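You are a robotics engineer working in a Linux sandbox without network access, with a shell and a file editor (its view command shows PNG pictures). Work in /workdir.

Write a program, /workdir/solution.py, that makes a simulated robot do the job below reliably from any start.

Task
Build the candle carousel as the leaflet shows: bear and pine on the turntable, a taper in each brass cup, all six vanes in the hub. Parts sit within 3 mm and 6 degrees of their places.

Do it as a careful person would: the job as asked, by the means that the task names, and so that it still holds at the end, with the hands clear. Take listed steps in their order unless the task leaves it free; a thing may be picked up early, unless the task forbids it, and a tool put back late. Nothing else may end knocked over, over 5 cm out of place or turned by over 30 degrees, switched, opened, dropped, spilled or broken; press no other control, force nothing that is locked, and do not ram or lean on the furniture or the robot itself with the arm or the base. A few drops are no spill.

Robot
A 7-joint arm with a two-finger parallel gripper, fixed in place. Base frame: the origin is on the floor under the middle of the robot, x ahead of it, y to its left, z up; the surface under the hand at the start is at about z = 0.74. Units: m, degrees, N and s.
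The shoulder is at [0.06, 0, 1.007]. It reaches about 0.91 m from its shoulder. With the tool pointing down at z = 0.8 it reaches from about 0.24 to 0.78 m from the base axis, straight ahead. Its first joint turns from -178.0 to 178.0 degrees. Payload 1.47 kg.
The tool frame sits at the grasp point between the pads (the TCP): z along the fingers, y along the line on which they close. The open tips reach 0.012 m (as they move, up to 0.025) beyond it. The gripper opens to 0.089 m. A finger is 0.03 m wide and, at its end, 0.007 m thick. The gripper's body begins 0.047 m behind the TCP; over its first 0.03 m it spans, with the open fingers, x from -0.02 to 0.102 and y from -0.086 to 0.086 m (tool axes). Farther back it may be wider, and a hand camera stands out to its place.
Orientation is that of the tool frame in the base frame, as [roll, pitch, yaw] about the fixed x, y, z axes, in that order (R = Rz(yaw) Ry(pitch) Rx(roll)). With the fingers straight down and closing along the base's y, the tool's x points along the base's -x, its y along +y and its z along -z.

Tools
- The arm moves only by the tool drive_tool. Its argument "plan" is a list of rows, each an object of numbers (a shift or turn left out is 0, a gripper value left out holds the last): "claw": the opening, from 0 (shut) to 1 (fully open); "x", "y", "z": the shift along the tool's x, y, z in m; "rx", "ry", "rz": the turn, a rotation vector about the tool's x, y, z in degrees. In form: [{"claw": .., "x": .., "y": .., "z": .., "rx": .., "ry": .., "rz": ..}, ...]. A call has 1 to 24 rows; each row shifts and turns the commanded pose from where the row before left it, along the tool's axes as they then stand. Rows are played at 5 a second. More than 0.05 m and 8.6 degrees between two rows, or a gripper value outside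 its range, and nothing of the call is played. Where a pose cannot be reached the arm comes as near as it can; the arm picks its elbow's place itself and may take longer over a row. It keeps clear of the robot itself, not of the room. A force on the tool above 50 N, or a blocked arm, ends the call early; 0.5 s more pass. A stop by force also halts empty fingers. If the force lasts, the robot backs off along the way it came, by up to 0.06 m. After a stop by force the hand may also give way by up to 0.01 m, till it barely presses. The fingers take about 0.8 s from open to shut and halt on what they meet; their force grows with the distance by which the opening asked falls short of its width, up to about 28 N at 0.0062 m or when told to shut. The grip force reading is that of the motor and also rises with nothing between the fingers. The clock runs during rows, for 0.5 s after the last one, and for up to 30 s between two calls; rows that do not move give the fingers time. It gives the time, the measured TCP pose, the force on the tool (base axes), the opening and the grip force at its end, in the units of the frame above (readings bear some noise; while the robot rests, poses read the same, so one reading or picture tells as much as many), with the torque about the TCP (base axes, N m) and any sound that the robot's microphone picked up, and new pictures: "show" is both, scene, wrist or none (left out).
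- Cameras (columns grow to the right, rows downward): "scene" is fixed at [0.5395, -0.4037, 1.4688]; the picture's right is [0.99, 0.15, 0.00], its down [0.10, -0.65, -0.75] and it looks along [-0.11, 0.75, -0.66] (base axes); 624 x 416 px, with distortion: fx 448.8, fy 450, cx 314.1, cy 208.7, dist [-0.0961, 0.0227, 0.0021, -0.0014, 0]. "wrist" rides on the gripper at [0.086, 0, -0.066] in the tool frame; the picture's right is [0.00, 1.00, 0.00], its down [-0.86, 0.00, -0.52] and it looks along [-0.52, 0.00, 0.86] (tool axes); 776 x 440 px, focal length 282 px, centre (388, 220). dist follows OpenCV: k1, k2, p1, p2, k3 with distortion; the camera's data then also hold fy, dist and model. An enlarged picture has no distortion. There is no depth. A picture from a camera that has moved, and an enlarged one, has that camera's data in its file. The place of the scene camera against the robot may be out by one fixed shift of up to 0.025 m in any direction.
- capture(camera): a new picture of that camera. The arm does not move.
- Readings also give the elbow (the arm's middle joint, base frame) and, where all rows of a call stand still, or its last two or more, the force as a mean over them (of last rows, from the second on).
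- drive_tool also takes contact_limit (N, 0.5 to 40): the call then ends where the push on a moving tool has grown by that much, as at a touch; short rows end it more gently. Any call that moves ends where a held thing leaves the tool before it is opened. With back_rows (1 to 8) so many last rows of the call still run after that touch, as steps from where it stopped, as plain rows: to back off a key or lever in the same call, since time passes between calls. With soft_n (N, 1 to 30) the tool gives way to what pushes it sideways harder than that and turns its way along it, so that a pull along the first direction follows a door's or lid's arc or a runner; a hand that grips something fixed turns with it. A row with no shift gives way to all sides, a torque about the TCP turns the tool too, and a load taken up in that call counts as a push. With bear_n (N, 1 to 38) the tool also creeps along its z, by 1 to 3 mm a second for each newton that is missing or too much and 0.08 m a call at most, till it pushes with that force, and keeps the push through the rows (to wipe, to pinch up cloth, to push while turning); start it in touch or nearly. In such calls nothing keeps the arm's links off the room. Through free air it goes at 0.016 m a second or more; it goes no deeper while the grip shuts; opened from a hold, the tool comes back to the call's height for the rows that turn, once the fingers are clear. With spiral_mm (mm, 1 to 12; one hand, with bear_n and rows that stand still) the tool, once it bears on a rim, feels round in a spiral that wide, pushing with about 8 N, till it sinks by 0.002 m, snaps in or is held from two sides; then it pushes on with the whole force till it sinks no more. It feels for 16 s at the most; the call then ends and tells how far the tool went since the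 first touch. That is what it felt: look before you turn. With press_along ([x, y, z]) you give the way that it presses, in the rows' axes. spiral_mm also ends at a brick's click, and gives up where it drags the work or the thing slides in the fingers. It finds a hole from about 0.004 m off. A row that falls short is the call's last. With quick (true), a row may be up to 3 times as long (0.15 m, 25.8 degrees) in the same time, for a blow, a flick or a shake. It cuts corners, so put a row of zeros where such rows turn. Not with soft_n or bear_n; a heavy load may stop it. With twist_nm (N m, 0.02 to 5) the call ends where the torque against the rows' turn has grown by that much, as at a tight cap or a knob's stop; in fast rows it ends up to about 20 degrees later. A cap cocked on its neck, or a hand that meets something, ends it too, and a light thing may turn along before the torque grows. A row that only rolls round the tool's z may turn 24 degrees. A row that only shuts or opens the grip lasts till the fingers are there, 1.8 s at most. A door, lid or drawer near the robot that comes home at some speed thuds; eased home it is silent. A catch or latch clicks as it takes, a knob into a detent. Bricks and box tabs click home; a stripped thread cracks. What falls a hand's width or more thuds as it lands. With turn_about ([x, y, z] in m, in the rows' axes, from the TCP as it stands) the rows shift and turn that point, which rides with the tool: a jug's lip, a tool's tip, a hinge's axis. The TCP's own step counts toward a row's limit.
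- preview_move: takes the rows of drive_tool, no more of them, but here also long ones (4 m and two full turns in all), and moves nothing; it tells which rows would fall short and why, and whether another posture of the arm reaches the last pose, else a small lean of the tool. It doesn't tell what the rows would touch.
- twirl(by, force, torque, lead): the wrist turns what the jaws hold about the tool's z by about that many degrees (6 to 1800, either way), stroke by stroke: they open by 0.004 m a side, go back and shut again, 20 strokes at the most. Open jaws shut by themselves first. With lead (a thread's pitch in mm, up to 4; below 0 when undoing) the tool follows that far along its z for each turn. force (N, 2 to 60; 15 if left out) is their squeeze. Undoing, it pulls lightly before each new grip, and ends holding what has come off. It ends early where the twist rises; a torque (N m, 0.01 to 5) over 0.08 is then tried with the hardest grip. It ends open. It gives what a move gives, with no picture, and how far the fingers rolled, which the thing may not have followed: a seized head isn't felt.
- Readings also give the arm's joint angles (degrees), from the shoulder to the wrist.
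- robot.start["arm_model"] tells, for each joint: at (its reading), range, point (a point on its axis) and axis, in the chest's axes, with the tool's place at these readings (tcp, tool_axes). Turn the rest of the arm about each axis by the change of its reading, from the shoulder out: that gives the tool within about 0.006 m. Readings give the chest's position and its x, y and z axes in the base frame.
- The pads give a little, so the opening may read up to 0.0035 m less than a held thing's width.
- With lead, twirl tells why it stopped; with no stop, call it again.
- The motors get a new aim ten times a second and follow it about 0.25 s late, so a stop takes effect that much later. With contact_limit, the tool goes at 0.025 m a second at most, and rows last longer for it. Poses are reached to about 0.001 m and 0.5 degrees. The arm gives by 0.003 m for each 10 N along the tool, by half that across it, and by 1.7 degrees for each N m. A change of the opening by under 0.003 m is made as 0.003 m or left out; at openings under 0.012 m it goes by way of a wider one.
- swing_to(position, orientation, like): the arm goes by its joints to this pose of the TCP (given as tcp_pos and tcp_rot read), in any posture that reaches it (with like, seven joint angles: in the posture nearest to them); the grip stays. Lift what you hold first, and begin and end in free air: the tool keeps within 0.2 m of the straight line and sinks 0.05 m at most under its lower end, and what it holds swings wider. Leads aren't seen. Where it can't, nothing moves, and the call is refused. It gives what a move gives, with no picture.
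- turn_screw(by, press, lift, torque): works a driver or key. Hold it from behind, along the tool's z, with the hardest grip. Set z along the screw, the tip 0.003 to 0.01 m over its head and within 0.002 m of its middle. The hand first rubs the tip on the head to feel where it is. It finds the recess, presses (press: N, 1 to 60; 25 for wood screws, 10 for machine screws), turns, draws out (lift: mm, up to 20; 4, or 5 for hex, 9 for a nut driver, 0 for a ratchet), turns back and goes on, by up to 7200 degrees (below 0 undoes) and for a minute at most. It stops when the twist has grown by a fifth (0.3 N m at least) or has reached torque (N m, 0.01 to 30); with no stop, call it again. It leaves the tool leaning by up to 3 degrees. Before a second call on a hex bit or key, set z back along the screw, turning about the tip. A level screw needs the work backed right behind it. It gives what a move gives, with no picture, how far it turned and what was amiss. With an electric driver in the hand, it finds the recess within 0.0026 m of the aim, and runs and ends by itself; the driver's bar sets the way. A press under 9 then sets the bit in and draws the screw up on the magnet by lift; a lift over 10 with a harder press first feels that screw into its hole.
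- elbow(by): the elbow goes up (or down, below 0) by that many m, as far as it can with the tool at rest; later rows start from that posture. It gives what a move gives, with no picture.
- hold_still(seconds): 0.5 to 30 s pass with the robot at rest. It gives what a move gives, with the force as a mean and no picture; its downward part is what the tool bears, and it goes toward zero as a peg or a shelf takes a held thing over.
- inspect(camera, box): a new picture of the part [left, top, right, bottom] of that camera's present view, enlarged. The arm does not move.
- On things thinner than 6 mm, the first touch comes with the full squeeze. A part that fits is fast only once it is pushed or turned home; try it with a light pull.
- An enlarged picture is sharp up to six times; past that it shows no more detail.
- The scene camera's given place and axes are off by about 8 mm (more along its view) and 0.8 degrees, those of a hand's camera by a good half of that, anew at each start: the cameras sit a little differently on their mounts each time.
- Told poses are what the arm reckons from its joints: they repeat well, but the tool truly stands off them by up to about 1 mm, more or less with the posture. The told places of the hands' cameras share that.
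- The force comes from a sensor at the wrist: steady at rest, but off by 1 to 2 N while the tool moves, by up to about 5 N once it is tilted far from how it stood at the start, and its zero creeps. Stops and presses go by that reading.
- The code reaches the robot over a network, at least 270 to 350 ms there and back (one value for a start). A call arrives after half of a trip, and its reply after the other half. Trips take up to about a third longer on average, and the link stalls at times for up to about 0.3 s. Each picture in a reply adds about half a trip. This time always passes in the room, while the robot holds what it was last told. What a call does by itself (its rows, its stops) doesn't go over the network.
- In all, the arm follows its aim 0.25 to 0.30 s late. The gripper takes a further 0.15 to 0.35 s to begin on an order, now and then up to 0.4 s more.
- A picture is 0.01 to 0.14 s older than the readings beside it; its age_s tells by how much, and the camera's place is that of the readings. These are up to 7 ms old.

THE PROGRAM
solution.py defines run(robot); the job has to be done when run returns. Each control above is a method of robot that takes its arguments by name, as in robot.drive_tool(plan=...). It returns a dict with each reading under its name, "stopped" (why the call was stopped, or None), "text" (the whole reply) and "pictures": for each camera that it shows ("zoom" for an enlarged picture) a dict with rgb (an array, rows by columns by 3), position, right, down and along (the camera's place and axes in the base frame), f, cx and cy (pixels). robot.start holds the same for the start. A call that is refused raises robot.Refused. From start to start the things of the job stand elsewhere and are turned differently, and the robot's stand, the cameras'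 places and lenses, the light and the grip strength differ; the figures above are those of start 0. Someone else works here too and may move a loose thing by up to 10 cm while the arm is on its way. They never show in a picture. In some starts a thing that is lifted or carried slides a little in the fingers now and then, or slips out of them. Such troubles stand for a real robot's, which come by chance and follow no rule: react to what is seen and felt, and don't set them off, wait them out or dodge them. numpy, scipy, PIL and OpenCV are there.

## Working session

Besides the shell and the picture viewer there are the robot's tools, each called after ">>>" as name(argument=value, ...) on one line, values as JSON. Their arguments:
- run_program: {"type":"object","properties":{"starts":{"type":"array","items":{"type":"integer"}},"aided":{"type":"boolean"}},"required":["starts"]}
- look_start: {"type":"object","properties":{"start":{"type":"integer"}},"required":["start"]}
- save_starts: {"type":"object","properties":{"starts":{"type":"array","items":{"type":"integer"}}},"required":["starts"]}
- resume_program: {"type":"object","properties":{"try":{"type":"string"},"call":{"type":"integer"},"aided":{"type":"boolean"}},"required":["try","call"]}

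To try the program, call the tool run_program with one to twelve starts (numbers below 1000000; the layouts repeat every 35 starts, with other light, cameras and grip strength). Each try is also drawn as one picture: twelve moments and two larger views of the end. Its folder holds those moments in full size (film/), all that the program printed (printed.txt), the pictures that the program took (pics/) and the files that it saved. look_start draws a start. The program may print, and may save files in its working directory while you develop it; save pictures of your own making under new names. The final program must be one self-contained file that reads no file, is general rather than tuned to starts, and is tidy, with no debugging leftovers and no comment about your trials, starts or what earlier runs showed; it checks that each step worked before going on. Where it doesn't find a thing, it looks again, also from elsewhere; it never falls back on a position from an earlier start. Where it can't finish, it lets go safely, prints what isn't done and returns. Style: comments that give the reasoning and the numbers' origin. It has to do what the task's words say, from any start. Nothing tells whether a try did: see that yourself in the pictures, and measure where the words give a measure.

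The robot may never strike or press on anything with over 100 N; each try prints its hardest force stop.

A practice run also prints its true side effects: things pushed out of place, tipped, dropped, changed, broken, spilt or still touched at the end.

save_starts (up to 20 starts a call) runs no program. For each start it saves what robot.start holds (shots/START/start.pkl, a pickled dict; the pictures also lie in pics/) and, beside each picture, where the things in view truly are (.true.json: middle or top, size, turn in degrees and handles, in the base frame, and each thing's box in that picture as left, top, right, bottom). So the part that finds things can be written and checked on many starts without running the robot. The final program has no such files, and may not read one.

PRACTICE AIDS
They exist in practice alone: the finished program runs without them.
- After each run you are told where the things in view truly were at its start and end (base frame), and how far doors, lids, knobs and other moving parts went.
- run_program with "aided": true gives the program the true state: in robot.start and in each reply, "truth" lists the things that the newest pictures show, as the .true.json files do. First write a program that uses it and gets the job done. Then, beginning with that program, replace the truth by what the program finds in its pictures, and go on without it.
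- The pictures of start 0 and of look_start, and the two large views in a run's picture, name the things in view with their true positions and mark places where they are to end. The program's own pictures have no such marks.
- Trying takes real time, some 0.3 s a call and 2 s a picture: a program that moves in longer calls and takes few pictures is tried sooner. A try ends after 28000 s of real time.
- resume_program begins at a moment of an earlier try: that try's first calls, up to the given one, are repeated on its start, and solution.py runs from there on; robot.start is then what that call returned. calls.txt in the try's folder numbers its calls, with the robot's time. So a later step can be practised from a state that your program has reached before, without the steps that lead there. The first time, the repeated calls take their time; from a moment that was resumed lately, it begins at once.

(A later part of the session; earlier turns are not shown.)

```bash
cd /workdir; cat src/50_vision.py
```

```text
# ---------------------------------------------------------------------------
# Pictures, and fitting a shape's edges to them
# ---------------------------------------------------------------------------

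# Each colour's range in log(red / green), log(blue / green) and log(green), counted from the
# table's own green: that takes out the camera's colour cast and most of its exposure.
HUES = {"table": ((-0.13, 0.16), (-0.15, 0.10), (-1.6, 0.8)),
        "wood": ((0.22, 0.75), (-0.52, 0.00), (-1.6, 9)),
        "red": ((0.50, 9), (-0.05, 9), (-9, 9)),
        "amber": ((0.10, 1.10), (-9, -0.45), (-9, 9)),
        "green": ((-9, -0.13), (-9, 0.2), (-9, 0.2)),
        "black": ((0.08, 0.44), (0.00, 0.60), (-9, -0.05)),
        "white": ((0.10, 0.33), (0.07, 0.32), (0.0, 9)),
        "steel": ((-9, 9), (-9, 9), (-9, 9))}
# These show no edge against the black fingers.
DARK = [COLOURS.index("green"), COLOURS.index("black")]
HUE_RANGES = np.array([HUES[name] for name in COLOURS], np.float32)


def hues(rgb):
    logs = np.log(np.maximum(rgb, 0) + np.float32(6))
    return np.stack([logs[..., 0] - logs[..., 1], logs[..., 2] - logs[..., 1], logs[..., 1]], -1)


class Lens:
    """What is learnt about the hand camera: its true seat, and how it shows the table."""

    def __init__(self):
        self.correction, self.table_hue = np.eye(4), np.zeros(3, np.float32)

    def learn_hue(self, views):
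        samples = np.vstack([hues(view.blurred(1.0)[::4, ::4]).reshape(-1, 3) for view in views])
        self.table_hue = np.median(samples[(samples[:, :2] < -0.05).all(1)], axis=0)

    def likeness(self, rgb, colour):
        """From 0 to 1: how well the pixels match the colour (an index, or one for each row)."""
        hue, ranges = hues(rgb) - self.table_hue, HUE_RANGES[colour]
        inside = np.minimum(hue - ranges[..., 0], ranges[..., 1] - hue) / (0.08, 0.08, 0.3)
        return np.clip(inside.min(-1) + 0.5, 0, 1).astype(np.float32)


@functools.lru_cache(64)
def hand_shape(opening_mm):
    """The part of the hand that its camera can see, a little enlarged away from the grip."""
    boxes = hand_boxes(opening_mm * MM)[:6] + MM * np.array([(-0.7, 0, 0), (0.7, 0.7, 0.7)])
    boxes[:, 0, 2] = np.maximum(boxes[:, 0, 2], -70 * MM)
    boxes[3:5, 0, 1] = min(opening_mm / 2, 8) * MM  # it sees through between the links
    shape = Shape("black")
    for corners in box_corners(boxes):
        shape.add_solid(corners / MM)
    return shape.done(0)


def hidden(points, eye, bodies):
    behind = np.zeros(len(points), bool)
    for shape, T in bodies:
        behind |= shape.hides(apply(inv(T), points), apply(inv(T), eye))
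    return behind


class View:
    """One picture of the hand camera. own holds the (shape, pose) of the hand and its load."""

    def __init__(self, picture, opening, lens):
        self.rgb, self.f, self.lens = picture["rgb"], picture["f"], lens
        self.centre = np.array([picture["cx"], picture["cy"]]) - 0.5
        self.size = np.array(self.rgb.shape[1::-1])
        axes = np.transpose([picture["right"], picture["down"], picture["along"]])
        self.told = pose(Rotation.from_matrix(axes).as_matrix(), picture["position"])
        self.tool = self.told @ inv(MOUNT)
        self.own = [(hand_shape(round(opening / MM * 2) / 2), self.tool)]
        self.cache = {}

    @property
    def camera(self):
        return self.told @ self.lens.correction

    def project(self, points):
        """Pixels and depths of points in the base frame."""
        X = apply(inv(self.camera), points)
        return X[..., :2] / np.maximum(X[..., 2:], 1e-3) * self.f + self.centre, X[..., 2]

    def shows(self, points, border=3):
        pixels, depth = self.project(points)
        return (depth > 0.02) & ((pixels > border) & (pixels < self.size - 1 - border)).all(-1)

    def blurred(self, sigma):
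        """Blurred by the nearest power of two; kept as bytes to spare memory."""
        sigma = 2.0 ** round(np.log2(sigma))
        if sigma not in self.cache:
            self.cache[sigma] = cv2.GaussianBlur(self.rgb, (0, 0), 0.8 * sigma)
        return self.cache[sigma].astype(np.float32)

    def colour_map(self, colour):
        if colour not in self.cache:
            likeness = self.lens.likeness(self.blurred(1.0), COLOURS.index(colour))
            self.cache[colour] = (255 * likeness).astype(np.uint8)
        return self.cache[colour]

    def cover(self, bodies):
        """A mask of the pixels that these (shape, pose) pairs take up."""
        mask = np.zeros(self.size[::-1], np.uint8)
        for shape, T in bodies:
            for hull in shape.hulls:
                pixels, depth = self.project(apply(T, hull))
                if depth.min() > 0.005:
                    cv2.fillConvexPoly(mask, cv2.convexHull(pixels.round().astype(np.int32)), 1)
        return cv2.dilate(mask, np.ones((3, 3), np.uint8))

    def beside_fingers(self, points):
        """Which points show within 5 mm of the fingers, which are 110 mm from the camera."""
        if not len(points):
            return np.zeros(0, bool)
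        if "fingers" not in self.cache:
            away = cv2.distanceTransform(1 - self.cover(self.own[:1]), cv2.DIST_L2, 3)
            self.cache["fingers"] = away < self.f * 5 / 110
        return self.cache["fingers"][tuple(self.project(points)[0][:, ::-1].round().astype(int).T)]

    def lines(self, bodies):
        """Sharp edges other than those of the hand and of these (shape, pose) pairs: for each
        of their pixels, that pixel and one a step along the edge (homogeneous)."""
        logs = np.log(self.blurred(1.0) + 20)
        dx, dy = (cv2.Sobel(logs, -1, *order) for order in ((1, 0), (0, 1)))
        # An edge starts at a step of a fifth in brightness, and goes on down to a tenth.
        marks = cv2.Canny((1000 * dx).astype(np.int16), (1000 * dy).astype(np.int16), 300, 600,
                          L2gradient=True)
        marks[cv2.dilate(self.cover(self.own), np.ones((5, 5))) > 0] = 0
        for shape, T in bodies:
            pixels, depth = self.project(apply(T, shape.edges[:, :6].reshape(-1, 2, 3)))
            cv2.polylines(marks, pixels[depth.min(1) > 0.02].round().astype(np.int32), False, 0, 3)
        rows, columns = np.nonzero(marks)
        normal = np.angle(((dx + 1j * dy)[rows, columns] ** 2).sum(1)) / 2
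        pixels = np.c_[columns, rows, np.ones(len(rows))]
        return np.stack([pixels, pixels + np.c_[-np.sin(normal), np.cos(normal), 0 * rows]], 1)

    def hidden(self, points, bodies):
        """Which points lie behind the hand or behind these (shape, pose) pairs."""
        return hidden(points, self.camera[:3, 3], [*self.own, *bodies])


class Edges:
    """Points along a shape's visible edges in one view, each matched to an edge in the picture.

    offset is how far (m, at the point's depth) the picture's edge lies along the normal.
    """

    def __init__(self, shape, T, view, reach, others=(), most=260):
        self.view = view
        self.sample(shape, T, others, most)
        self.count = len(self.points)
        if self.count:
            self.match(reach)

    def sample(self, shape, T, others, most):
        view, E = self.view, shape.edges
        eye = apply(inv(T), view.camera[:3, 3])
        sight = unit(eye - E[:, :3])
        facing = np.c_[(sight * E[:, 6:9]).sum(1), (sight * E[:, 9:12]).sum(1)]
        (a, depth), (b, far_depth) = (view.project(apply(T, E[:, k:k + 3])) for k in (0, 3))
        outline = (facing[:, 0] > 0) != (facing[:, 1] > 0)
        # A crease counts only where both its faces are some pixels wide.
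        crease = (E[:, 14] == 0) & ((facing * E[:, 12:14]).min(1) * view.f > 3.5 * depth)
        framed = ((np.maximum(a, b) > 0) & (np.minimum(a, b) < view.size)).all(1)
        length = np.linalg.norm(b - a, axis=1) * ((outline | crease) & framed)
        ends = np.cumsum(length * (np.minimum(depth, far_depth) > 0.02))
        spacing = max(3.0, ends[-1] / most)
        along = np.arange(spacing / 2, ends[-1], spacing)
        e = np.searchsorted(ends, along)
        own = E[e, 3:6] + (E[e, :3] - E[e, 3:6]) * ((ends[e] - along) / length[e])[:, None]
        points = apply(T, own)
        keep = view.shows(points) & ~shape.hides(own, eye)
        keep[keep] = ~view.hidden(points[keep], others)
        dark = keep & np.isin(E[e, 15], DARK)
        keep[dark] = ~view.beside_fingers(points[dark])
        e, self.points = e[keep], points[keep]
        self.pixels, self.depth = view.project(self.points)
        self.outline, self.colour = outline[e], E[e, 15].astype(int)
        normal = unit(b - a)[e][:, ::-1] * (1, -1)
        outward = view.project(apply(T, own[keep] + MM * (E[e, 6:9] + E[e, 9:12])))[0] - self.pixels
        self.normal = np.where((normal * outward).sum(1, keepdims=True) < 0, -normal, normal)
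        self.share = keep.sum() / max(len(keep), 1)

    def match(self, reach):
        view, rows = self.view, np.arange(self.count)
        scale = self.depth / view.f
        reach = max(reach / np.median(scale), 2.0)
        step = max(0.5, reach / 10)
        ruler, image = np.arange(-16, 17) * step, view.blurred(max(step, 1.0))
        profile = 0
        for aside in (-1.5, 0, 1.5):
            start = self.pixels + self.normal[:, ::-1] * (1, -1) * aside * max(step, 1.0)
            grid = (start[:, None] + self.normal[:, None] * ruler[:, None]).astype(np.float32)
            profile = profile + cv2.remap(image, grid[..., 0], grid[..., 1], cv2.INTER_CUBIC,
                                          borderMode=cv2.BORDER_REPLICATE) / 3
        slope = np.linalg.norm(profile[:, 4:-2] - profile[:, 2:-4], axis=2)
        before, middle, after = slope[:, :-2], slope[:, 1:-1], slope[:, 2:]
        contrast = middle / min(step, 1.0) / (profile[:, 4:-4].mean(2) + 30)
        strength = contrast ** 2 / (contrast ** 2 + 0.07 ** 2)
        # An outline is best where the part's colour ends; a crease has that colour on both sides.
        own = view.lens.likeness(profile, self.colour[:, None])
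        inner, outer = (own[:, :-8] + own[:, 1:-7]) / 2, (own[:, 8:] + own[:, 7:-1]) / 2
        fitting = inner * np.where(self.outline[:, None], 1 - 0.6 * outer, 0.4 + 0.6 * outer)
        merit = ((middle > before) & (middle >= after)) * strength * (0.15 + fitting)
        merit *= np.exp(-0.5 * (ruler[4:-4] / (0.7 * reach)) ** 2)
        best = merit.argmax(1)
        a, b, c = before[rows, best], middle[rows, best], after[rows, best]
        peak = np.clip(0.5 * (a - c) / np.minimum(a - 2 * b + c, -1e-6), -0.5, 0.5)
        self.offset = (ruler[4:-4][best] + peak * step) * scale
        self.quality = (merit.max(1) > 0) * strength[rows, best] * (0.3 + 0.7 * inner[rows, best])
        self.importance = np.where(self.outline, 1.0, 0.4)
        # What a view can be off by: the model's sizes, the camera's seat, a part of a pixel.
        self.noise = 0.15 * MM + 0.0015 * np.median(self.depth) + 0.3 * np.median(scale)

    def gradient(self):
        """How the offset's aim changes as a point moves (base frame)."""
        slant = (self.normal * (self.pixels - self.view.centre)).sum(1) / self.view.f
        return np.c_[self.normal, -slant] @ self.view.camera[:3, :3].T

    def weight(self):
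        """The errors within a view go together, so it counts as a dozen measurements at most."""
        return self.quality * self.importance * 12 / max(self.count, 40) / self.noise ** 2

    def support(self):
        """How much of the edges is borne out by the picture, and how much there is in all."""
        close = np.exp(-0.5 * (self.offset / (0.7 * self.noise)) ** 2)
        part = self.importance * self.share / self.count
        return np.array([(part * close * self.quality).sum(), part.sum()])


def robust_step(J, offset, weight, noise, reach, stiffness, pull):
    """Least squares with a prior; offsets far from the bulk count less in each round."""
    step = np.zeros(J.shape[1])
    for width in (1.0, 0.7, 0.5, 0.35, 0.25):
        misfit = (offset - J @ step) / np.maximum(width * reach, 0.6 * noise)
        w = weight / (1 + misfit ** 2) ** 2
        step = np.linalg.solve(J.T @ (J * w[:, None]) + stiffness,
                               J.T @ (w * offset) + stiffness @ pull)
    return step


def stiffness_of(sigma, pivot=np.eye(4)):
    """The prior's weights from its spreads, three in mm and three in degrees. These hold at
    and along the pivot, a frame that is given from the thing's origin."""
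    spread = np.r_[np.array(sigma[:3]) * MM, np.radians(sigma[3:])]
    carry = np.eye(6)
    carry[:3, 3:] = np.cross(np.eye(3), pivot[:3, 3]).T
    carry = np.kron(np.eye(2), pivot[:3, :3].T) @ carry
    return carry.T @ np.diag(spread ** -2.0) @ carry


def offset_to(T, goal):
    return np.r_[goal[:3, 3] - T[:3, 3], turn_vector(goal[:3, :3] @ T[:3, :3].T)]


# Spreads of a pose's prior: shifts in mm, turns in degrees.
STANDING = (15, 15, 0.6, 0.15, 0.15, 25)
ON_END = (15, 15, 5, 3, 3, 25)
FREE = (15, 15, 12, 30, 30, 30)
IN_SEAT = (2, 2, 2, 3, 3, 4)
UNMOVED = (0.5, 0.5, 0.5, 0.3, 0.3, 0.3)
# How far (mm) edges are looked for in each round of a fit.
FROM_AFAR, NEARBY = (9, 6, 4, 2.5, 1.5, 1), (3, 2, 1.2, 0.8)

Fit = collections.namedtuple("Fit", "pose support seen")


def fit(shape, prior, views, sigma=STANDING, reaches=FROM_AFAR, others=(), pivot=None):
    """Move the shape till its edges lie on those in the pictures.

    support is the share of its edges that the pictures bear out; seen counts the views,
    each by the share of the edges that it shows.
    """
    T = prior
    stiffness = stiffness_of(sigma, np.eye(4) if pivot is None else shift(*-T[:3, 3]) @ pivot)
    for reach in (*reaches, None):
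        found = [Edges(shape, T, view, (reach or 1) * MM, others) for view in views]
        found = [edges for edges in found if edges.count >= 6]
        if not found:
            return Fit(T, 0.0, 0.0)
        if reach is None:
            borne_out, total = sum(edges.support() for edges in found)
            return Fit(T, borne_out / total, sum(edges.share for edges in found))
        G = np.vstack([edges.gradient() for edges in found])
        arm = np.vstack([edges.points for edges in found]) - T[:3, 3]
        T = nudge(T, robust_step(
            np.c_[G, np.cross(arm, G)], np.concatenate([edges.offset for edges in found]),
            np.concatenate([edges.weight() for edges in found]),
            np.concatenate([np.full(edges.count, edges.noise) for edges in found]),
            reach * MM, stiffness, offset_to(T, prior)))


def calibrate(lens, shape, T, views, others=(), reaches=(12, 12, *FROM_AFAR)):
    """Fit the camera's seat together with a standing thing of known size; gives its pose.

    The seat is given as off by about 5 mm and half a degree. Views with the hand turned
    differently tell it from the thing's place.
    """
    stiffness = stiffness_of(STANDING)
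    stiffness = np.block([[stiffness, 0 * stiffness],
                          [0 * stiffness, stiffness_of((6, 6, 6, 0.8, 0.8, 0.8))]])
    prior = T
    for reach in (*reaches, 1):
        found = [Edges(shape, T, view, reach * MM, others, 500) for view in views]
        found = [edges for edges in found if edges.count >= 6]
        if not found:
            break
        rows = []
        for edges in found:
            G, camera = edges.gradient(), edges.view.camera
            seen = G @ camera[:3, :3]
            rows.append(np.c_[G, np.cross(edges.points - T[:3, 3], G), -seen,
                              -np.cross(apply(inv(camera), edges.points), seen)])
        step = robust_step(
            np.vstack(rows), np.concatenate([edges.offset for edges in found]),
            np.concatenate([4 * edges.weight() for edges in found]),
            np.concatenate([np.full(edges.count, edges.noise) for edges in found]), reach * MM,
            stiffness, np.r_[offset_to(T, prior), -offset_to(np.eye(4), lens.correction)])
        T, lens.correction = nudge(T, step[:6]), lens.correction @ nudge(np.eye(4), step[6:])
    return T


# ---------------------------------------------------------------------------
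# Searching the table for a kind of thing
# ---------------------------------------------------------------------------

CELL, STOREY = 3 * MM, 6 * MM


def beyond(outline, points):
    """How far points lie outside the table's edges; below 0 within."""
    return (points[..., :2] @ outline[:, :2].T + outline[:, 2]).max(-1)


def some(rows, count):
    return rows[np.linspace(0, len(rows) - 1, min(len(rows), count)).astype(int)]


Template = collections.namedtuple("Template", "within colours outside rim normals")


@functools.lru_cache(None)
def template(kind, rest):
    """Points on and in the thing with their colours, points just outside its outline from
    above, and points of that outline with the doubled angles of their normals."""
    shape, T = kind.shape, kind.rests[rest]
    cloud = apply(T, shape.cloud)
    cell = max(CELL, shape.radius / 28)
    index = np.round(cloud[:, :2] / cell).astype(int)
    low = index.min(0) - 4
    top = np.full(index.max(0) - low + 5, -1)
    order = np.argsort(cloud[:, 2])
    top[tuple((index[order] - low).T)] = order
    filled = top >= 0
    inner = ndimage.binary_erosion(ndimage.binary_closing(filled))
    on, deep = some(top[inner & filled], 50), some(np.arange(len(cloud)), 30)
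    away, nearest = ndimage.distance_transform_edt(~filled, return_indices=True)
    ring = (away > 1) & (away <= 2)
    outside = np.c_[(np.argwhere(ring) + low) * cell, cloud[top[tuple(nearest[:, ring])], 2]]
    dx, dy = np.gradient(ndimage.gaussian_filter(filled * 1.0, 1.2))
    return Template(np.r_[cloud[on], apply(T, shape.core[deep])], shape.cloud_colours[np.r_[on, deep]],
                    some(outside, 45), some(cloud[top[filled & ~inner]], 70),
                    some(2 * np.arctan2(dy, dx)[filled & ~inner], 70))


class TopView:
    """Several pictures laid onto level planes (storeys) over a square of the table.

    A point of a thing has that thing's colour in every picture, and a point of its outline
    lies on an edge, so a pose is scored by looking its template up at the points' own heights.
    """

    def __init__(self, views, centre, half):
        self.views, self.low = views, np.array(centre[:2]) - half
        self.count = int(2 * half / CELL)
        self.clear = [1 - view.cover(view.own) for view in views]
        self.lasting = {}
        self.explain([])

    def explain(self, bodies):
        """Name the (shape, pose) pairs that are known, so that they are not found again."""
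        self.bodies, self.passing = bodies, {}
        self.covered = [view.cover(bodies) for view in self.views]

    def to_pixels(self, view, storey):
        """The homography from (column, row) of a storey's cells to the view's pixels."""
        M = inv(view.camera) @ shift(*self.low, TABLE + storey * STOREY)
        H = np.array([[view.f, 0, view.centre[0]], [0, view.f, view.centre[1]], [0, 0, 1]])
        return H @ np.c_[M[:3, 1] * CELL, M[:3, 0] * CELL, M[:3, 3]]

    def layer(self, name, storey):
        """The number of pictures that show a cell ("clear"), or the share of them in which it has
        a colour, is "known", or has a colour and is not known ("new" and the colour)."""
        store = self.passing if name == "known" or name.startswith("new ") else self.lasting
        if (name, storey) not in store:
            total, steps = 0, np.arange(self.count, dtype=np.float32)
            for view, clear, covered in zip(self.views, self.clear, self.covered):
                image = (1 if name == "clear" else covered if name == "known"
                         else view.colour_map(name.split()[-1]) / np.float32(255))
                image = (image * clear * (1 - covered * ("new" in name))).astype(np.float32)
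                H = self.to_pixels(view, storey)
                ahead = H[2, 0] * steps + H[2, 1] * steps[:, None] + H[2, 2] > 0.02
                total += ahead * cv2.warpPerspective(image, H, ahead.shape,
                                                     flags=cv2.INTER_LINEAR | cv2.WARP_INVERSE_MAP)
            store[name, storey] = total if name == "clear" else total / self.witnesses(storey)
        return store[name, storey]

    def witnesses(self, storey):
        return np.maximum(self.layer("clear", storey), 1)

    def new_share(self, colour, storey):
        """Like the colour's layer, but pictures with a known thing in the way have no say."""
        return self.layer("new " + colour, storey) / np.maximum(1 - self.layer("known", storey), 0.3)

    def edge_layer(self, storey):
        """Edges that no known thing explains: complex numbers with their normals' doubled angles."""
        if "lines" not in self.passing:
            self.passing["lines"] = [view.lines(self.bodies) for view in self.views]
        if ("edges", storey) not in self.passing:
            total = 0
            for view, lines in zip(self.views, self.passing["lines"]):
                flat = lines @ np.linalg.inv(self.to_pixels(view, storey)).T
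                flat = flat[..., 1::-1] / flat[..., 2:]
                flat = flat[((flat > 0) & (flat < self.count - 1)).all((1, 2))]
                along = (flat[:, 1] - flat[:, 0]) @ (1, 1j)
                grid = np.zeros((self.count, self.count), np.complex64)
                np.add.at(grid, tuple(flat[:, 0].round().astype(int).T), -along ** 2 / np.abs(along))
                # Spread over a cell to each side, a lone line comes to a strength of about 1.
                grid = 2.5 * ndimage.gaussian_filter(grid, 0.9, truncate=2)
                total += grid / np.maximum(np.abs(grid), 1)
            self.passing["edges", storey] = total / self.witnesses(storey)
        return self.passing["edges", storey]

    def table_outline(self):
        """The four edges of the largest green patch's rectangle, as outward line equations."""
        green = ndimage.binary_opening(self.layer("table", 0) > 0.5, np.ones((3, 3)))
        labels, _ = ndimage.label(ndimage.binary_closing(green, np.ones((5, 5))))
        largest = np.argmax(np.bincount(labels.ravel())[1:]) + 1
        places = np.argwhere(labels == largest) * CELL + self.low
        return ConvexHull(cv2.boxPoints(cv2.minAreaRect(places.astype(np.float32)))).equations

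    def strangers(self, outline):
        """Columns of points, 90 mm high, where something unknown stands on the table."""
        odd = np.ones((self.count, self.count), bool)
        for storey in (0, 2):
            odd &= self.layer("table", storey) + self.layer("known", storey) < 0.25
            odd &= self.layer("clear", storey) > 2
        places = np.argwhere(ndimage.binary_opening(odd, np.ones((6, 6)))[::2, ::2])
        places = places * 2 * CELL + self.low
        places = places[beyond(outline, places) < -0.015]
        return np.vstack([level(places, TABLE + z * MM) for z in range(0, 91, 10)])

    def search(self, kind, outline, rests=(0,), heights=(0,), most=6, by_edges=False):
        """The likeliest poses, best first, with their scores (1 at the most)."""
        finds = []
        for rest, height in itertools.product(rests, heights):
            finds += self.scan(kind, rest, height, outline, most, by_edges)
        kept = []
        for score, T in sorted(finds, key=lambda find: -find[0]):
            if len(kept) < most and not any(alike(kind, T, other, 0.3 * kind.shape.radius, 25)
                                            for _, other in kept):
                kept.append((score, T))
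        return kept

    def probes(self, form, height, by_edges):
        """(point, layer, weight) for a template; a complex weight turns with the thing."""
        def storey(point):
            index = round((point[2] + height) / STOREY)
            return index if index <= 8 else index // 3 * 3 + 1

        # One picture that shows another colour clears a cell, hence the powers.
        @functools.lru_cache(None)
        def body(colour, index):
            if by_edges:
                return 0.4 * self.layer(colour, index) ** 2
            return self.new_share(colour, index) ** 2 + 0.3 * self.layer("known", index) ** 4

        main = COLOURS[np.bincount(form.colours).argmax()]
        beside = functools.lru_cache(None)(lambda index: self.new_share(main, index) ** 4)
        probes = [(point, body(COLOURS[colour], storey(point)), 1 / len(form.within))
                  for point, colour in zip(form.within, form.colours)]
        if by_edges:
            return probes + [(point, self.edge_layer(storey(point)), np.exp(-1j * normal) / len(form.rim))
                             for point, normal in zip(form.rim, form.normals)]
        return probes + [(point, beside(storey(point)), -0.8 / len(form.outside))
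                         for point in form.outside]

    def scan(self, kind, rest, height, outline, most, by_edges):
        form = template(kind, rest)
        points, layers, weights = zip(*self.probes(form, height, by_edges))
        points = np.array(points)
        # The thing's middle can only be near cells that suit some of the points around it.
        middle = np.median(form.within, axis=0)
        central = np.argsort(np.linalg.norm(form.within - middle, axis=1))[:8]
        suits = np.mean([layers[k] for k in central], axis=0)
        # The base's middle may be hidden by the turntable.
        suits = ndimage.maximum_filter(suits, 65 if kind is BASE else 7)
        cells = np.argwhere(suits > (0.2 if by_edges else 0.35))
        stride = 1 + int(kind.shape.radius / 0.11)
        cells = cells[(beyond(outline, cells * CELL + self.low) < 0.02) & (cells % stride == 0).all(1)]
        if not len(cells):
            return []
        flat, finds = cells @ (self.count, 1), []
        for yaw in np.arange(0, 360 if rest else kind.period or 1, 6 if kind.shape.radius > 0.05 else 12):
            hops = np.round(apply(rot("z", yaw), points - middle)[:, :2] / CELL).astype(int)
            spin = np.exp(-2j * np.radians(yaw))
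            score = sum((layer.take(flat + hop, mode="clip")
                         * (weight * spin if isinstance(weight, complex) else weight)).real
                        for layer, weight, hop in zip(layers, weights, hops @ (self.count, 1)))
            for _ in range(min(most, 8)):
                cell = cells[score.argmax()]
                finds.append((float(score.max()), shift(*(cell * CELL + self.low), TABLE + height)
                              @ rot("z", yaw) @ shift(*-middle[:2]) @ kind.rests[rest]))
                score[np.abs(cells - cell).max(1) * CELL < 0.4 * kind.shape.radius] = -9
        return [find for find in finds if find[0] > (0.1 if kind is BASE else 0.25)]


def alike(kind, A, B, distance, angle):
    """Whether two poses agree that closely, allowing for the kind's symmetry."""
    if np.linalg.norm(apply(A, kind.shape.centre) - apply(B, kind.shape.centre)) > distance:
        return False
    change = inv(A) @ B
    spin = wrap(heading(change), kind.period) if kind.period else 0
    return lean(change) < angle and abs(spin) < angle
```

```bash
cd /workdir; cat dev/sim.py; cat dev/t9.py; cat dev/ov.py; cat dev/chaos.py; cat dev/spy.py; cat dev/py dev/build.sh dev/lib.py
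```

```text
# offline kinematic simulator with truth-fed vision: sim.py [-v] [-t trouble] layouts...
from lib import *
import traceback, builtins, warnings; warnings.simplefilter('ignore')
K={k.name:k for k in KINDS}; KIND_OF={id(k.shape):k for k in KINDS}
SCENES=pickle.load(open('/workdir/dev/scenes.pkl','rb')); VERBOSE='-v' in sys.argv
def ps(T): return f"{(T[:3,3]*1e3).round(0).tolist()} {eul(T).round(0).tolist()}"
def say(*a):
    if VERBOSE: builtins.print(*a,flush=True)
class World:
    class Refused(Exception): pass
    def __init__(w,n,trouble):
        w.rng=np.random.default_rng(n); w.trouble=trouble; w.n=n; w.events=[]; w.calls=0; w.relays=0; w.pics=0; w.moves=0; w.slips=0; w.setbacks=0
        w.start=pickle.load(open(f'/workdir/shots/{n%35}/start.pkl','rb')); w.chain=Kinematics(w.start); w.range=np.radians(w.start['arm_model']['range'])
        w.S=Scene(); w.S.things=[Thing(K[k],T) for k,T in SCENES[n%35][0]]; w.S.outline=SCENES[n%35][1]
        for k in (HOLDER,BLOCK,LEAFLET): k.count=len(w.S.all(k))
        w.q=np.radians(w.start['joint angles']); w.cmd=w.pose; w.width=.089; w.load=None; w.space=None; w.qmin=0
        w.start['pictures']['wrist']=w.inspect(box=[0,0,776,440])['pictures']['zoom']
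    @property
    def pose(w): return w.chain.forward(w.q[None])[0][0]
    def event(w,s):
        if not w.events or w.events[-1].split('@')[0]!=s: w.events.append(f'{s}@{w.calls}'); say('  !!',s,w.calls); len(w.events)==1 and w.dump()
    def dump(w):
        def flat(S,load): return [(t.kind.name,t.pose,t.parent is not None and t is not load) for t in S.things+[load]*bool(load)]
        pickle.dump(dict(true=flat(w.S,w.load),known=flat(w.B.scene,w.B.arm.load),q=w.q,width=w.width,load=bool(w.load),outline=w.S.outline),open(f'/workdir/dev/dump{w.n}.pkl','wb'))
        if '-x' in sys.argv: raise KeyboardInterrupt
    def reply(w,stopped=None):
        T=w.pose; w.calls+=1
        if w.calls>2500: raise KeyboardInterrupt
        return {'tcp_pos':T[:3,3],'tcp_rot':eul(T),'joint angles':np.degrees(w.q),'width':w.width,'stopped':stopped}
    def ik(w,T,q):
        q=q.copy()
        for i in range(40):
            F,p,a=w.chain.forward(q[None]); m=np.r_[T[:3,3]-F[0,:3,3],.2*turn_vector(T[:3,:3]@F[0,:3,:3].T)]
            if np.linalg.norm(m)<1e-5: break
            J=np.c_[np.cross(a[0],F[0,:3,3]-p[0]),.2*a[0]].T; d=J.T@np.linalg.solve(J@J.T+1e-5*np.eye(6),m)
            q=np.clip(q+d/max(1,abs(d).max()/.3),*w.range.T)
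        return q
    def check(w,qs,how):
        w.space=w.space or Space(w.S); sp=w.space; w.qmin=min(w.qmin,np.degrees(qs[:,1].min()))
        for T,links in zip(w.chain.forward(qs)[0],w.chain.link_spheres(qs)):
            P=apply(inv(T),sp.cloud[sp.tree.query_ball_point(apply(T,(0,0,-.08)),.22)]); B=hand_boxes(w.width)
            if len(P) and box_clearance(B,P).min()<-.5*MM:
                p=apply(T,P[box_clearance(B,P).argmin()]); w.event(f'HAND {how} '+min(w.S.things,key=lambda t:np.linalg.norm(t.cloud-p,axis=1).min()).kind.name)
            if apply(T,box_corners(B))[...,2].min()<TABLE-MM: w.event('HAND table')
            if sp.for_points(links,.05)<0: w.event('LINK '+how)
            if w.load and how=='swing' and sp.for_points(apply(T@w.load.local,w.load.kind.shape.cloud))<MM: w.event('LOAD swing')
    def free(w,t,T):
        fam=w.S.family(t); P=apply(T@inv(t.pose),np.vstack([x.cloud for x in fam]))
        return beyond(w.S.outline,P).max()<0 and Space(w.S,*fam).tree.query(P)[0].min()>.004 and .3<np.hypot(*T[:2,3])<.85
    def meddle(w):
        r=w.rng
        if w.moves<2 and r.random()<.008*w.trouble:
            t=r.choice([t for t in w.S.things if not t.parent and t.kind not in (HOLDER,BLOCK,LEAFLET) and t.pose[2,3]<TABLE+.016 and not (t.kind is TAPER and not t.standing)])
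            for i in range(30):
                T=shift(*r.uniform(-.07,.07,2))@shift(*t.centre)@rot('z',r.uniform(-20,20))@shift(*-t.centre)@t.pose
                if w.free(t,T) and np.linalg.norm(t.centre-w.pose[:3,3])>.2: t.put(T); w.moves+=1; w.space=None; say('  moved',t.kind.name); break
        if w.load and w.slips<2 and r.random()<.03*w.trouble:
            t=w.load; t.attach(None); w.S.things.append(t); w.load=w.space=None; w.width=0; w.slips+=1; say('  slipped',t.kind.name)
            for i in range(999):
                T=shift(*t.centre[:2]+r.normal(0,.03+i*.002,2),TABLE)@rot('z',r.uniform(0,360))@t.kind.rests[r.integers(len(t.kind.rests))]
                if w.free(t,T): t.put(T); break
            return 'left the tool'
    def swing_to(w,position,orientation,like):
        T=pose(Rotation.from_euler('xyz',orientation,degrees=True).as_matrix(),position); q=w.ik(T,np.radians(like))
        qs=np.linspace(w.q,q,3+int((abs(q-w.q)*SWEEP).max()/.02)); tr=w.chain.forward(qs)[0][:,:3,3]
        if tr[:,2].min()<tr[[0,-1],2].min()-.04 or np.linalg.norm(tr-np.linspace(tr[0],tr[-1],len(tr)),axis=1).max()>.17: w.event('WILD')
        w.check(qs,'swing'); w.q=q; w.cmd=T
        return w.reply(w.meddle())
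    def hold_still(w,seconds): return w.reply()
    def drive_tool(w,plan,contact_limit=None):
        assert 1<=len(plan)<=24
        if 'claw' in plan[0]: w.claw(plan[0]['claw']*.089); return w.reply()
        qs=[]
        for r in plan:
            s=np.array([r[k] for k in ('x','y','z','rx','ry','rz')]); assert np.linalg.norm(s[:3])<=.05 and np.linalg.norm(s[3:])<=8.6
            w.cmd=w.cmd@pose(turn(np.radians(s[3:])),s[:3]); q=w.ik(w.cmd,w.q)
            if abs(q-w.q).max()>.6: w.event('JUMP')
            w.q=q; qs.append(q)
        w.check(np.array(qs),'rows')
        if gap(w.cmd,w.pose)[0]>.002: w.event('SHORT')
        return w.reply()
    def claw(w,width):
        T=w.pose; w.space=None
        if w.load and width>w.width:
            t=w.load; t.attach(None); w.S.things.append(t); w.load=None
            for parent,seat in w.S.open_seats(t.kind):
                if t.misfit(parent.pose@seat)[0]<4*MM and t.misfit(parent.pose@seat)[1]<12:
                    P=parent.pose@seat; t.put(P@(rot('y',3.5) if t.kind is VANE else rot('z',heading(inv(P)@t.pose)))); t.attach(parent,seat)
                    if t.kind is VANE:
                        spin=w.rng.normal(0,2)+w.rng.uniform(-40,40)*(w.rng.random()<.1*w.trouble)
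                        parent.local=parent.seat@rot('z',heading(parent.local)+spin*(w.rng.random()<.5))@tipping([v.seat for v in w.S.children(parent)])
                    break
            else:
                say('   put down',ps(t.pose),[np.round(t.misfit(a.pose@b),4) for a,b in w.S.open_seats(t.kind)][:1]); w.relays+=1; rest=max(t.kind.rests,key=lambda R:R[2,:3]@t.pose[2,:3]); rest=rot('z',heading(t.pose@inv(rest))+w.rng.normal(0,3))@rest
                t.put(shift(*(t.centre-apply(rest,t.kind.shape.centre))[:2],TABLE)@rest)
        elif width<w.width and not w.load:
            for t in w.S.things:
                P=apply(inv(T),t.cloud); tip=fingertip(w.width); P=P[(abs(P[:,0])<.015)&(P[:,2]<tip-.0003)&(P[:,2]>tip-.04)&(abs(P[:,1])<w.width/2)]
                if len(P) and np.ptp(P[:,1])>width:
                    if t.parent or t.kind not in STEPS: w.event('GRIPPED '+t.kind.name)
                    hold=inv(t.pose)@T; width=np.ptp(P[:,1])
                    if t.kind is VANE and abs(hold[0,1])<.5:
                        roll=wrap(np.degrees(np.arctan2(hold[2,1],hold[1,1])),180)
                        if abs(roll)<10 and w.rng.random()<.7: hold=rolled(-roll)@hold; width=8.05*MM
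                        elif abs(roll)<10: width=(8.05+abs(roll)*.05)*MM
                    w.S.things.remove(t); t.parent,t.local,w.load=w,inv(hold),t; break
        w.width=width
    def inspect(w,camera='wrist',box=None):
        w.calls+=1; w.pics+=1; C=w.pose@MOUNT; k=776/(box[2]-box[0]); assert box[0]>=0 and box[1]>=0 and box[2]<=776 and box[3]<=440
        return {'pictures':{'zoom':dict(rgb=np.zeros((440,776,3),np.uint8),f=282*k,cx=(388-box[0])*k,cy=(220-box[1])*k,right=C[:3,0],down=C[:3,1],along=C[:3,2],position=C[:3,3])}}
    def truths(w,kind): return w.S.all(kind)+([w.load] if w.load and w.load.kind is kind else [])
def twin(kind,T):
    best=None
    for t in W.truths(kind):
        x=Thing(kind,T); x.turn_least(t.pose); d=np.linalg.norm(apply(x.pose,kind.shape.corners)-apply(T,kind.shape.corners),axis=1).mean()
        if best is None or d<best[0]: best=d,x.pose
    return best
def fit(shape,prior,views,sigma=STANDING,reaches=FROM_AFAR,others=(),pivot=None):
    d,T=twin(KIND_OF[id(shape)],prior); seen=0
    for v in views:
        e=Edges.__new__(Edges); e.view=v; e.sample(shape,prior,others,100); seen+=e.share*(len(e.points)>=3)
    if not seen: return Fit(prior,0.,0.)
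    if d>2*max(reaches)*MM: return Fit(prior,.2,seen)
    return Fit(nudge(T,np.r_[W.rng.normal(0,.2*MM,3),np.radians(W.rng.normal(0,np.minimum(.2,.2*np.array(sigma[3:]))))]),.78,seen)
def colour_share(views,shape,T,others):
    P=apply(T,some(shape.core,80)); return .1+.8*np.any([shape.clearance(apply(inv(t.pose),P))<3*MM for t in W.truths(KIND_OF[id(shape)])],0).mean()
class TopView:
    def __init__(s,views,centre,half): s.views,s.centre,s.half=views,np.array(centre[:2]),half
    def explain(s,b): pass
    def table_outline(s): return W.S.outline
    def strangers(s,o): return np.zeros((0,3))
    def search(s,kind,*a,**k): return [(1,t.pose) for t in W.S.all(kind) if abs(t.centre[:2]-s.centre).max()<s.half]
def calibrate(lens,shape,T,*a): return T
Lens.learn_hue=lambda s,v:None
View.beside_fingers=lambda s,p:np.zeros(len(p),bool)
Scene.left_its_place=lambda s,t,v:twin(t.kind,t.pose)[0]>.015 and share_shown(v,*t.body)>.5
def trace(cls,name,after):
    f=getattr(cls,name)
    def g(self,*a,**k): t0=time.process_time(); r=f(self,*a,**k); after(self,r,time.process_time()-t0,*a,**k); return r
    setattr(cls,name,g)
trace(Planner,'plan',lambda s,P,dt,part,*a,**k:say(f"   plan{'*'*(part is s.arm.load)} {part.kind.name} {ps(part.pose)} cost {P.cost:.1f} {dt:.0f}s",*(() if P.grasp is None else (ps(P.grasp.tool),'seat' if P.goal.home else 'TABLE'))))
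trace(Lookout,'check_hold',lambda s,r,dt,v:W.load and twin(W.load.kind,s.arm.load.pose)[0]>1.5*MM and say('   hold off',twin(W.load.kind,s.arm.load.pose)[0],ps(s.arm.load.pose),ps(W.load.pose)))
trace(Arm,'settle',lambda s,r,dt,g:say('   settle',(s.pose-g)[:3,3]*1e3,(s.load.pose-W.load.pose)[:3,3]*1e3,ps(W.B.scene.one(TURNTABLE).pose) if W.B.scene.one(TURNTABLE) else '',ps(s.load.pose)))
trace(Builder,'advance',lambda s,r,dt,k:say(k.name,'built' if r else 'NOT built',W.calls))
def print(s):
    say(s,W.calls)
    if s.startswith('Setback'): W.setbacks+=1; any(x in s for x in ('slipped','where it was')) or W.event(s[9:-1])
    else: W.said=s
import lib
for _n in ('fit','colour_share','TopView','calibrate','print'): setattr(lib,_n,globals()[_n])
def play(n,trouble):
    global W; W=World(n,trouble); W.said=''; t0=time.process_time()
    try: W.B=Builder(W); W.B.build(); W.B.finish()
    except KeyboardInterrupt: W.said='ENDLESS'
    except Exception: W.said='\n'.join(l for l in traceback.format_exc().split('\n') if '^^' not in l and '~~' not in l)[-900:]
    builtins.print(n,'OK' if not W.S.undone() and W.said.startswith('The') else 'FAIL '+W.said,f'calls{W.calls} pics{W.pics} relays{W.relays} mv{W.moves} sl{W.slips} sb{W.setbacks} q2:{W.qmin:.0f} {time.process_time()-t0:.0f}s',*W.events[:8],flush=True)
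if __name__=='__main__':
    a=[x for x in sys.argv[1:] if x not in ('-v','-x')]; trouble=0
    if a[0]=='-t': trouble=float(a[1]); a=a[2:]
    for n in map(int,a): play(n,trouble)
def restore(n):
    global W; W=World(n,0); D=pickle.load(open(f'/workdir/dev/dump{n}.pkl','rb')); W.q,W.width=D['q'],D['width']; W.cmd=W.pose; B=W.B=Builder(W); B.arm.note(W.reply()); B.arm.aim=B.arm.pose
    for S,key,owner in ((W.S,'true',W),(B.scene,'known',B.arm)):
        S.things=[Thing(K[k],T) for k,T,_ in D[key]]; S.outline=D['outline']
        if D['load']: t=S.things.pop(); t.attach(owner); owner.load=t; t.firm=True; B.lookout.expected_hold=t.local
        S.adopt()
    B.lookout.gauge_views=[0]
    return W,B
def draw(S,extra=(),name='v.jpg'):
    im=np.full((700,800,3),255,np.uint8); px=lambda P:np.c_[(P[:,0]+.25)*700,700-(P[:,1]+.2)*700].astype(int)
    for t in sorted(S.things,key=lambda t:t.centre[2]):
        for h in t.kind.shape.hulls: cv2.polylines(im,[cv2.convexHull(px(apply(t.pose,h)).astype(np.int32))],True,(0,0,200) if t.parent else (0,0,0),1)
    for P in (np.array([(.06,0,0)]),*extra):
        for p in px(P): cv2.circle(im,tuple(map(int,p)),3,(255,0,0),-1)
    cv2.imwrite('/workdir/dev/'+name,im); return im
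# planner on fallen parts: t9.py layout kind rest trials
from t6 import *
K={k.name:k for k in KINDS}
def setup(s,kind):
    st=pickle.load(open(f'/workdir/shots/{s}/start.pkl','rb')); st.setdefault('stopped',None)
    arm=Arm(FakeRobot(st)); S=from_truth(s); P=Planner(arm,S)
    for k in STEPS:
        if k is kind: break
        for part in S.loose(k):
            g=min(P.seat_goals(k),key=lambda g:g.cost); part.put(g.pose); part.attach(*g.home)
    return S,P
rng=np.random.default_rng(1)
for a in sys.argv[2:]:
  name,rest=a.split(':'); kind=K[name]; out=[]
  for s in map(int,sys.argv[1].split(',')):
    S,P=setup(s,kind); part=S.loose(kind)[0]; t0=time.time()
    while True:
        az,r=rng.uniform(-10,95),rng.uniform(.35,.75); p=apply(rot('z',az),(r,0,0))[:2]+(.06,0)
        T=shift(*p,TABLE)@rot('z',rng.uniform(0,360))@kind.rests[int(rest)]
        if beyond(S.outline,p)<-0.03 and Space(S,part).tree.query(apply(T,kind.shape.cloud))[0].min()>0.015: break
    part.put(T); way=[]
    for i in range(5):
        pl=P.plan(part)
        if pl.grasp is None: way.append('NONE'); break
        way.append(f"{pl.cost:.0f}({180-lean(part.pose@pl.grasp.tool):.0f}>{180-lean(pl.goal.pose@pl.grasp.tool):.0f})")
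        if pl.goal.home: break
        part.put(pl.goal.pose); j=max(range(len(kind.rests)),key=lambda j:kind.rests[j][2,:3]@part.pose[2,:3]); rs=kind.rests[j]; way[-1]+=f'R{j}'
        rs=rot("z", heading(part.pose @ inv(rs))) @ rs
        part.put(shift(*(part.centre - apply(rs, part.kind.shape.centre))[:2], TABLE) @ rs)
    out.append(f'r{r:.2f} '+' '.join(way)+f' [{time.time()-t0:.0f}s]')
  print(a,' ; '.join(out),flush=True)
# ov.py run cols n1 n2 ... -> v.jpg overlay of the program's model on its pictures
from lib import *
K={k.name:k for k in KINDS}
def shots(run):
    A=pickle.load(open(f'/workdir/runs/{run}/shots.pkl','rb')); files=sorted(glob.glob(f'/workdir/runs/{run}/pics/*_zoom.png'),key=lambda f:int(os.path.basename(f).split('_')[0]))
    for s,f in zip(A[::-1],files[::-1]): s['file']=f
    return {s['n']:s for s in A}
def view_of(run,s):
    lens=Lens(); lens.correction=s['lens']; lens.table_hue=s['hue']; T=s['told']
    rgb=cv2.imread(s['file'])[:,:,::-1].copy()
    return View(dict(rgb=rgb,f=s['f'],cx=s['centre'][0]+.5,cy=s['centre'][1]+.5,right=T[:3,0],down=T[:3,1],along=T[:3,2],position=T[:3,3]),s['opening'],lens)
def scene_of(s):
    S=Scene(); S.things=[Thing(K[n],T) for n,T,_ in s['things']]; S.outline=s['outline']; S.strangers=s['strangers']; return S
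if __name__=='__main__':
    run=sys.argv[1]; A=shots(run); ims=[]; cols=int(sys.argv[2])
    for n in sys.argv[3:]:
        raw=n.endswith('r'); s=A[int(n.strip('r'))]; v=view_of(run,s); B=scene_of(s).bodies()
        if s['load']: B.append((K[s['load'][0]].shape,v.tool@s['load'][2]))
        im=v.rgb[:,:,::-1].copy()
        if not raw:
            for b in B: overlay(v,[b],im,[x for x in B if x is not b])
        ims.append(im if cols<=2 else cv2.resize(im,None,fx=2/cols,fy=2/cols,interpolation=cv2.INTER_AREA))
    mont(ims,cols,'v.jpg')


# ---- development only: let go of parts on the way, to practise the recovery ----
CH=dict(rng=None,takes=0,at=set(),armed=False)
def _took(self,r,x,dt,part,*a):
    if CH['rng'] is None:
        CH['rng']=np.random.default_rng(int(self.arm.robot.start['pictures']['wrist']['rgb'].sum()))
        CH['at']={int(CH['rng'].integers(1,8)),int(CH['rng'].integers(6,16))}; log('CHAOS at takes',CH['at'])
    CH['takes']+=1; CH['armed']=CH['takes'] in CH['at']
trace(Builder,'take',after=_took)
_travel=Planner.travel
def travel(self,goal,station=None):
    if not (CH['armed'] and self.arm.load): return _travel(self,goal,station)
    CH['armed']=False; way=[self.arm.joints,*self.route(self.reach(goal,station)[0][0])]; u=CH['rng'].uniform(.15,1)*(len(way)-1)
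    for k in range(1,int(u)+2):
        q=way[k] if k<=u else way[k-1]+(way[k]-way[k-1])*(u-int(u)); self.arm.swing(self.chain.forward(q[None])[0][0],q)
    L=self.arm.load; b=self.scene.one(BASE).centre
    log(f"PRINT CHAOS drops {L.kind.name} at {(L.centre*1e3).round().tolist()} r_base {np.hypot(*(L.centre-b)[:2])*1e3:.0f} inside {-beyond(self.scene.outline,L.centre[None])[0]*1e3:.0f} t 0 call {STATE['n']}")
    self.arm.grip(self.arm.opening+.008); self.arm.grip(0); self.arm.wait()
    return _travel(self,goal,station)
Planner.travel=travel


# ---- development logging ----
import pickle, traceback, time, sys
np.set_printoptions(precision=1,suppress=True,linewidth=200)
LOG=open('log.txt','w',buffering=1); STATE=dict(n=0,clock=0,truth=[],shots=[],depth=0)
def log(*a): LOG.write(' '.join(str(x) for x in a)+'\n')
def eul(T): return Rotation.from_matrix(T[:3,:3]).as_euler('xyz',degrees=True)
def ps(T): return f"{(T[:3,3]*1e3).round(1).tolist()} {eul(T).round(1).tolist()}"
TN={'vane':'carousel vane','candle block':'block','vane holder':'holder'}
def versus(kind,T):
    c=apply(T,kind.shape.centre if kind is not TAPER else (0,0,.0425)); t=[t for t in STATE['truth'] if TN.get(kind.name,kind.name) in t['name']]
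    if not t: return ''
    t=min(t,key=lambda t:np.linalg.norm(c-t['centre']))
    return f"TRUTH d{(c-t['centre'])*1e3} yaw {wrap(heading(T)-t['yaw'],kind.period or 1):.0f} tilt {lean(T):.0f}/{t['tilt']}"
class Spy:
    def __init__(s,robot): s.robot=robot; s.start=robot.start; s.Refused=robot.Refused
    def __getattr__(s,name):
        def call(**kw):
            STATE['n']+=1; n=STATE['n']
            try: r=getattr(s.robot,name)(**kw)
            except s.Refused as e:
                log(f'      #{n} {name} REFUSED {e}'); raise
            if r.get('truth'): STATE['truth']=r['truth']
            if 'tcp_pos' in r:
                STATE['clock']=r['clock']
                log(f"      #{n} {name[:5]} t{r['clock']} n{len(kw.get('plan',[]))} {r['tcp_pos']} {r['tcp_rot']} w{r['width']} F{r['wrist_force']} q{[round(x) for x in r['joint angles']]} {r['text'][:r['text'].find('clock')][:200]!r}"+(f" SOUND {r['text'][r['text'].find('sound'):][:80]!r}" if 'sound' in r['text'] else ''))
            else: log(f"      #{n} {name} {kw.get('box')}")
            return r
        return call
def trace(cls,name,before=None,after=None):
    f=getattr(cls,name)
    def g(self,*a,**k):
        t0=time.process_time(); x=before(self,*a,**k) if before else None
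        r=f(self,*a,**k)
        if after: after(self,r,x,time.process_time()-t0,*a,**k)
        return r
    setattr(cls,name,g)
def dump(): pickle.dump(STATE['shots'],open('shots.pkl','wb'))
def snapshot(self,v,x,dt,*a,**k):
    L=self.arm.load
    STATE['shots'].append(dict(n=STATE['n'],tool=v.tool,opening=self.arm.opening,lens=self.lens.correction,hue=self.lens.table_hue,told=v.told,f=v.f,centre=v.centre,outline=self.scene.outline,strangers=self.scene.strangers,
        things=[(t.kind.name,t.pose,t.parent is not None) for t in self.scene.things],load=L and (L.kind.name,L.local,self.expected_hold),truth=STATE['truth'],joints=self.arm.joints))
trace(Lookout,'picture',after=snapshot)
def refitted(self,F,T0,dt,thing,views):
    log(f"    refit {thing.kind.name} s{F.support:.2f} seen{F.seen:.1f}/{len(views)} moved {(F.pose-T0)[:3,3]*1e3} {gap(F.pose,T0)[1]:.1f}deg",
        f"misfit {thing.misfit(thing.parent.pose@thing.seat)[0]*1e3:.1f}mm {thing.misfit(thing.parent.pose@thing.seat)[1]:.1f}deg" if thing.parent else '',versus(thing.kind,F.pose),f'{dt:.1f}s')
trace(Scene,'refit',lambda s,t,v:t.pose,refitted)
trace(Scene,'reconsider',after=lambda s,F,x,dt,t,f,top:log(f"  reconsider {t.kind.name} {f.support:.2f}->{F.support:.2f} {versus(t.kind,F.pose)} {dt:.0f}s"))
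trace(Scene,'search',lambda s,*a:len(s.things),lambda s,r,n,dt,kind,top,e:log(f"    search {kind.name} effort{e} +{len(s.things)-n} {dt:.0f}s",[ps(t.pose) for t in s.things[n:]]))
def held(self,r,x,dt,view):
    L=self.arm.load; F=fit(L.kind.shape,L.pose,[type('V',(View,),{'__init__':lambda s:s.__dict__.update(view.__dict__,own=view.own[:1])})()],reaches=(),others=self.scene.bodies())
    D=L.local@inv(x); log(f"    hold {L.kind.name} s{F.support:.2f} seen{F.seen:.2f} vs expected {ps(D)} {'SLID' if x is not self.expected_hold else ''} {versus(L.kind,L.pose)}")
trace(Lookout,'check_hold',lambda s,v:s.expected_hold,held)
def planned(self,P,x,dt,part,*a,**k):
    log(f"    plan {part.kind.name} cost {P.cost:.1f} {dt:.1f}s",*(() if P.grasp is None else (f"grasp {ps(P.grasp.tool)} w{P.grasp.width*1e3:.1f}",'seat' if P.goal.home else 'TABLE',ps(P.goal.pose))))
trace(Planner,'plan',after=planned)
trace(Lookout,'calibrate',after=lambda s,r,x,dt,v:log('  calibrated',ps(s.lens.correction),s.scene.one(BASE) and versus(BASE,s.scene.one(BASE).pose)))
trace(Lookout,'calibrate_near',after=lambda s,r,x,dt:log('  calibrated near',ps(s.lens.correction)))
trace(Lookout,'survey',lambda s:log('SURVEY t',STATE['clock']),lambda s,r,x,dt:(dump(),log(f'  surveyed {dt:.0f}s missing',[k.name for k in s.scene.missing()],'strangers',len(s.scene.strangers)//10)))
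trace(Lookout,'audit',lambda s:log('  AUDIT'))
trace(Lookout,'find_carousel',lambda s,c:log('  find_carousel'))
trace(Lookout,'study',lambda s,t:log('  study',t.kind.name,ps(t.pose)))
trace(Builder,'advance',lambda s,k:log('STEP',k.name,'t',STATE['clock'],'call',STATE['n']),lambda s,r,x,dt,k:(dump(),log('  built' if r else '  NOT built',f'{dt:.0f}s cpu')))
for _n in ('take','approach','insert','put_down'): trace(Builder,_n,lambda s,*a,_n=_n:log('  '+_n))
def went(self,r,x,dt,goal,step=0,**k):
    if step==1.5*MM: log(f"  lowered: touched {r} short {(self.pose-goal)[:3,3]*1e3}")
trace(Arm,'move',after=went)
trace(Arm,'settle',after=lambda s,r,x,dt,g:log(f"    settled {(s.pose-g)[:3,3]*1e3} {gap(s.pose,g)[1]:.1f}deg"))
_print=print
def print(*a): log('PRINT',*a,'t',STATE['clock'],'call',STATE['n']); str(a[0]).startswith('Setback') or _print(*a)
_run=run
def run(robot):
    try: _run(Spy(robot))
    except Exception: log(traceback.format_exc()); _print('CRASH',traceback.format_exc()[-300:])
    dump()
#!/bin/sh
cd /workdir/dev; PYTHONPATH=/workdir/dev:$PYTHONPATH exec python3 "$@"
#!/bin/sh
# dev/build.sh [extra files...]  -> solution.py (no argument: final)
cd /workdir; cat src/*.py "$@" > solution.py; python3 -m py_compile solution.py && wc -l solution.py
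import glob,os
_src=''.join(open(f).read() for f in sorted(glob.glob('/workdir/src/*.py')))
open('/workdir/dev/_all.py','w').write(_src)
exec(compile(_src,'/workdir/dev/_all.py','exec'))
import pickle,time,sys,json
sys.path.insert(0,'/workdir/dev')
from show import mont
np.set_printoptions(precision=1,suppress=True,linewidth=170)
def overlay(v,bodies,im=None,others=()):
    im=v.rgb[:,:,::-1].copy() if im is None else im
    for sh,T in bodies:
        e=Edges(sh,T,v,0.001,others)
        if e.count:
            for p,s in zip(e.pixels,e.outline): cv2.circle(im,(int(p[0]*16),int(p[1]*16)),12,(255,0,255) if s else (255,255,0),-1,cv2.LINE_AA,4)
    return im
def eul(T): return Rotation.from_matrix(T[:3,:3]).as_euler('xyz',degrees=True)
NAMES={'base':'base','turntable':'turntable','bear':'bear','pine':'pine','taper':'taper','hub':'hub','vane':'carousel vane','candle block':'block','vane holder':'holder','leaflet':'leaflet'}
def versus(kind,T,tr):
    P=apply(T,kind.shape.corners); c=apply(T,kind.shape.centre if kind is not LEAFLET else (0,0,.133))
    t=[t for t in tr if NAMES[kind.name] in t['name']]
    if not t: return 'no truth'
    t=min(t,key=lambda t:np.linalg.norm(c[:2]-t['centre'][:2]))
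    return f"d{(c-t['centre'])*1e3} yaw {wrap(heading(T)-t['yaw'],kind.period or 1):.0f} tilt {lean(T):.0f}/{t['tilt']}"
```

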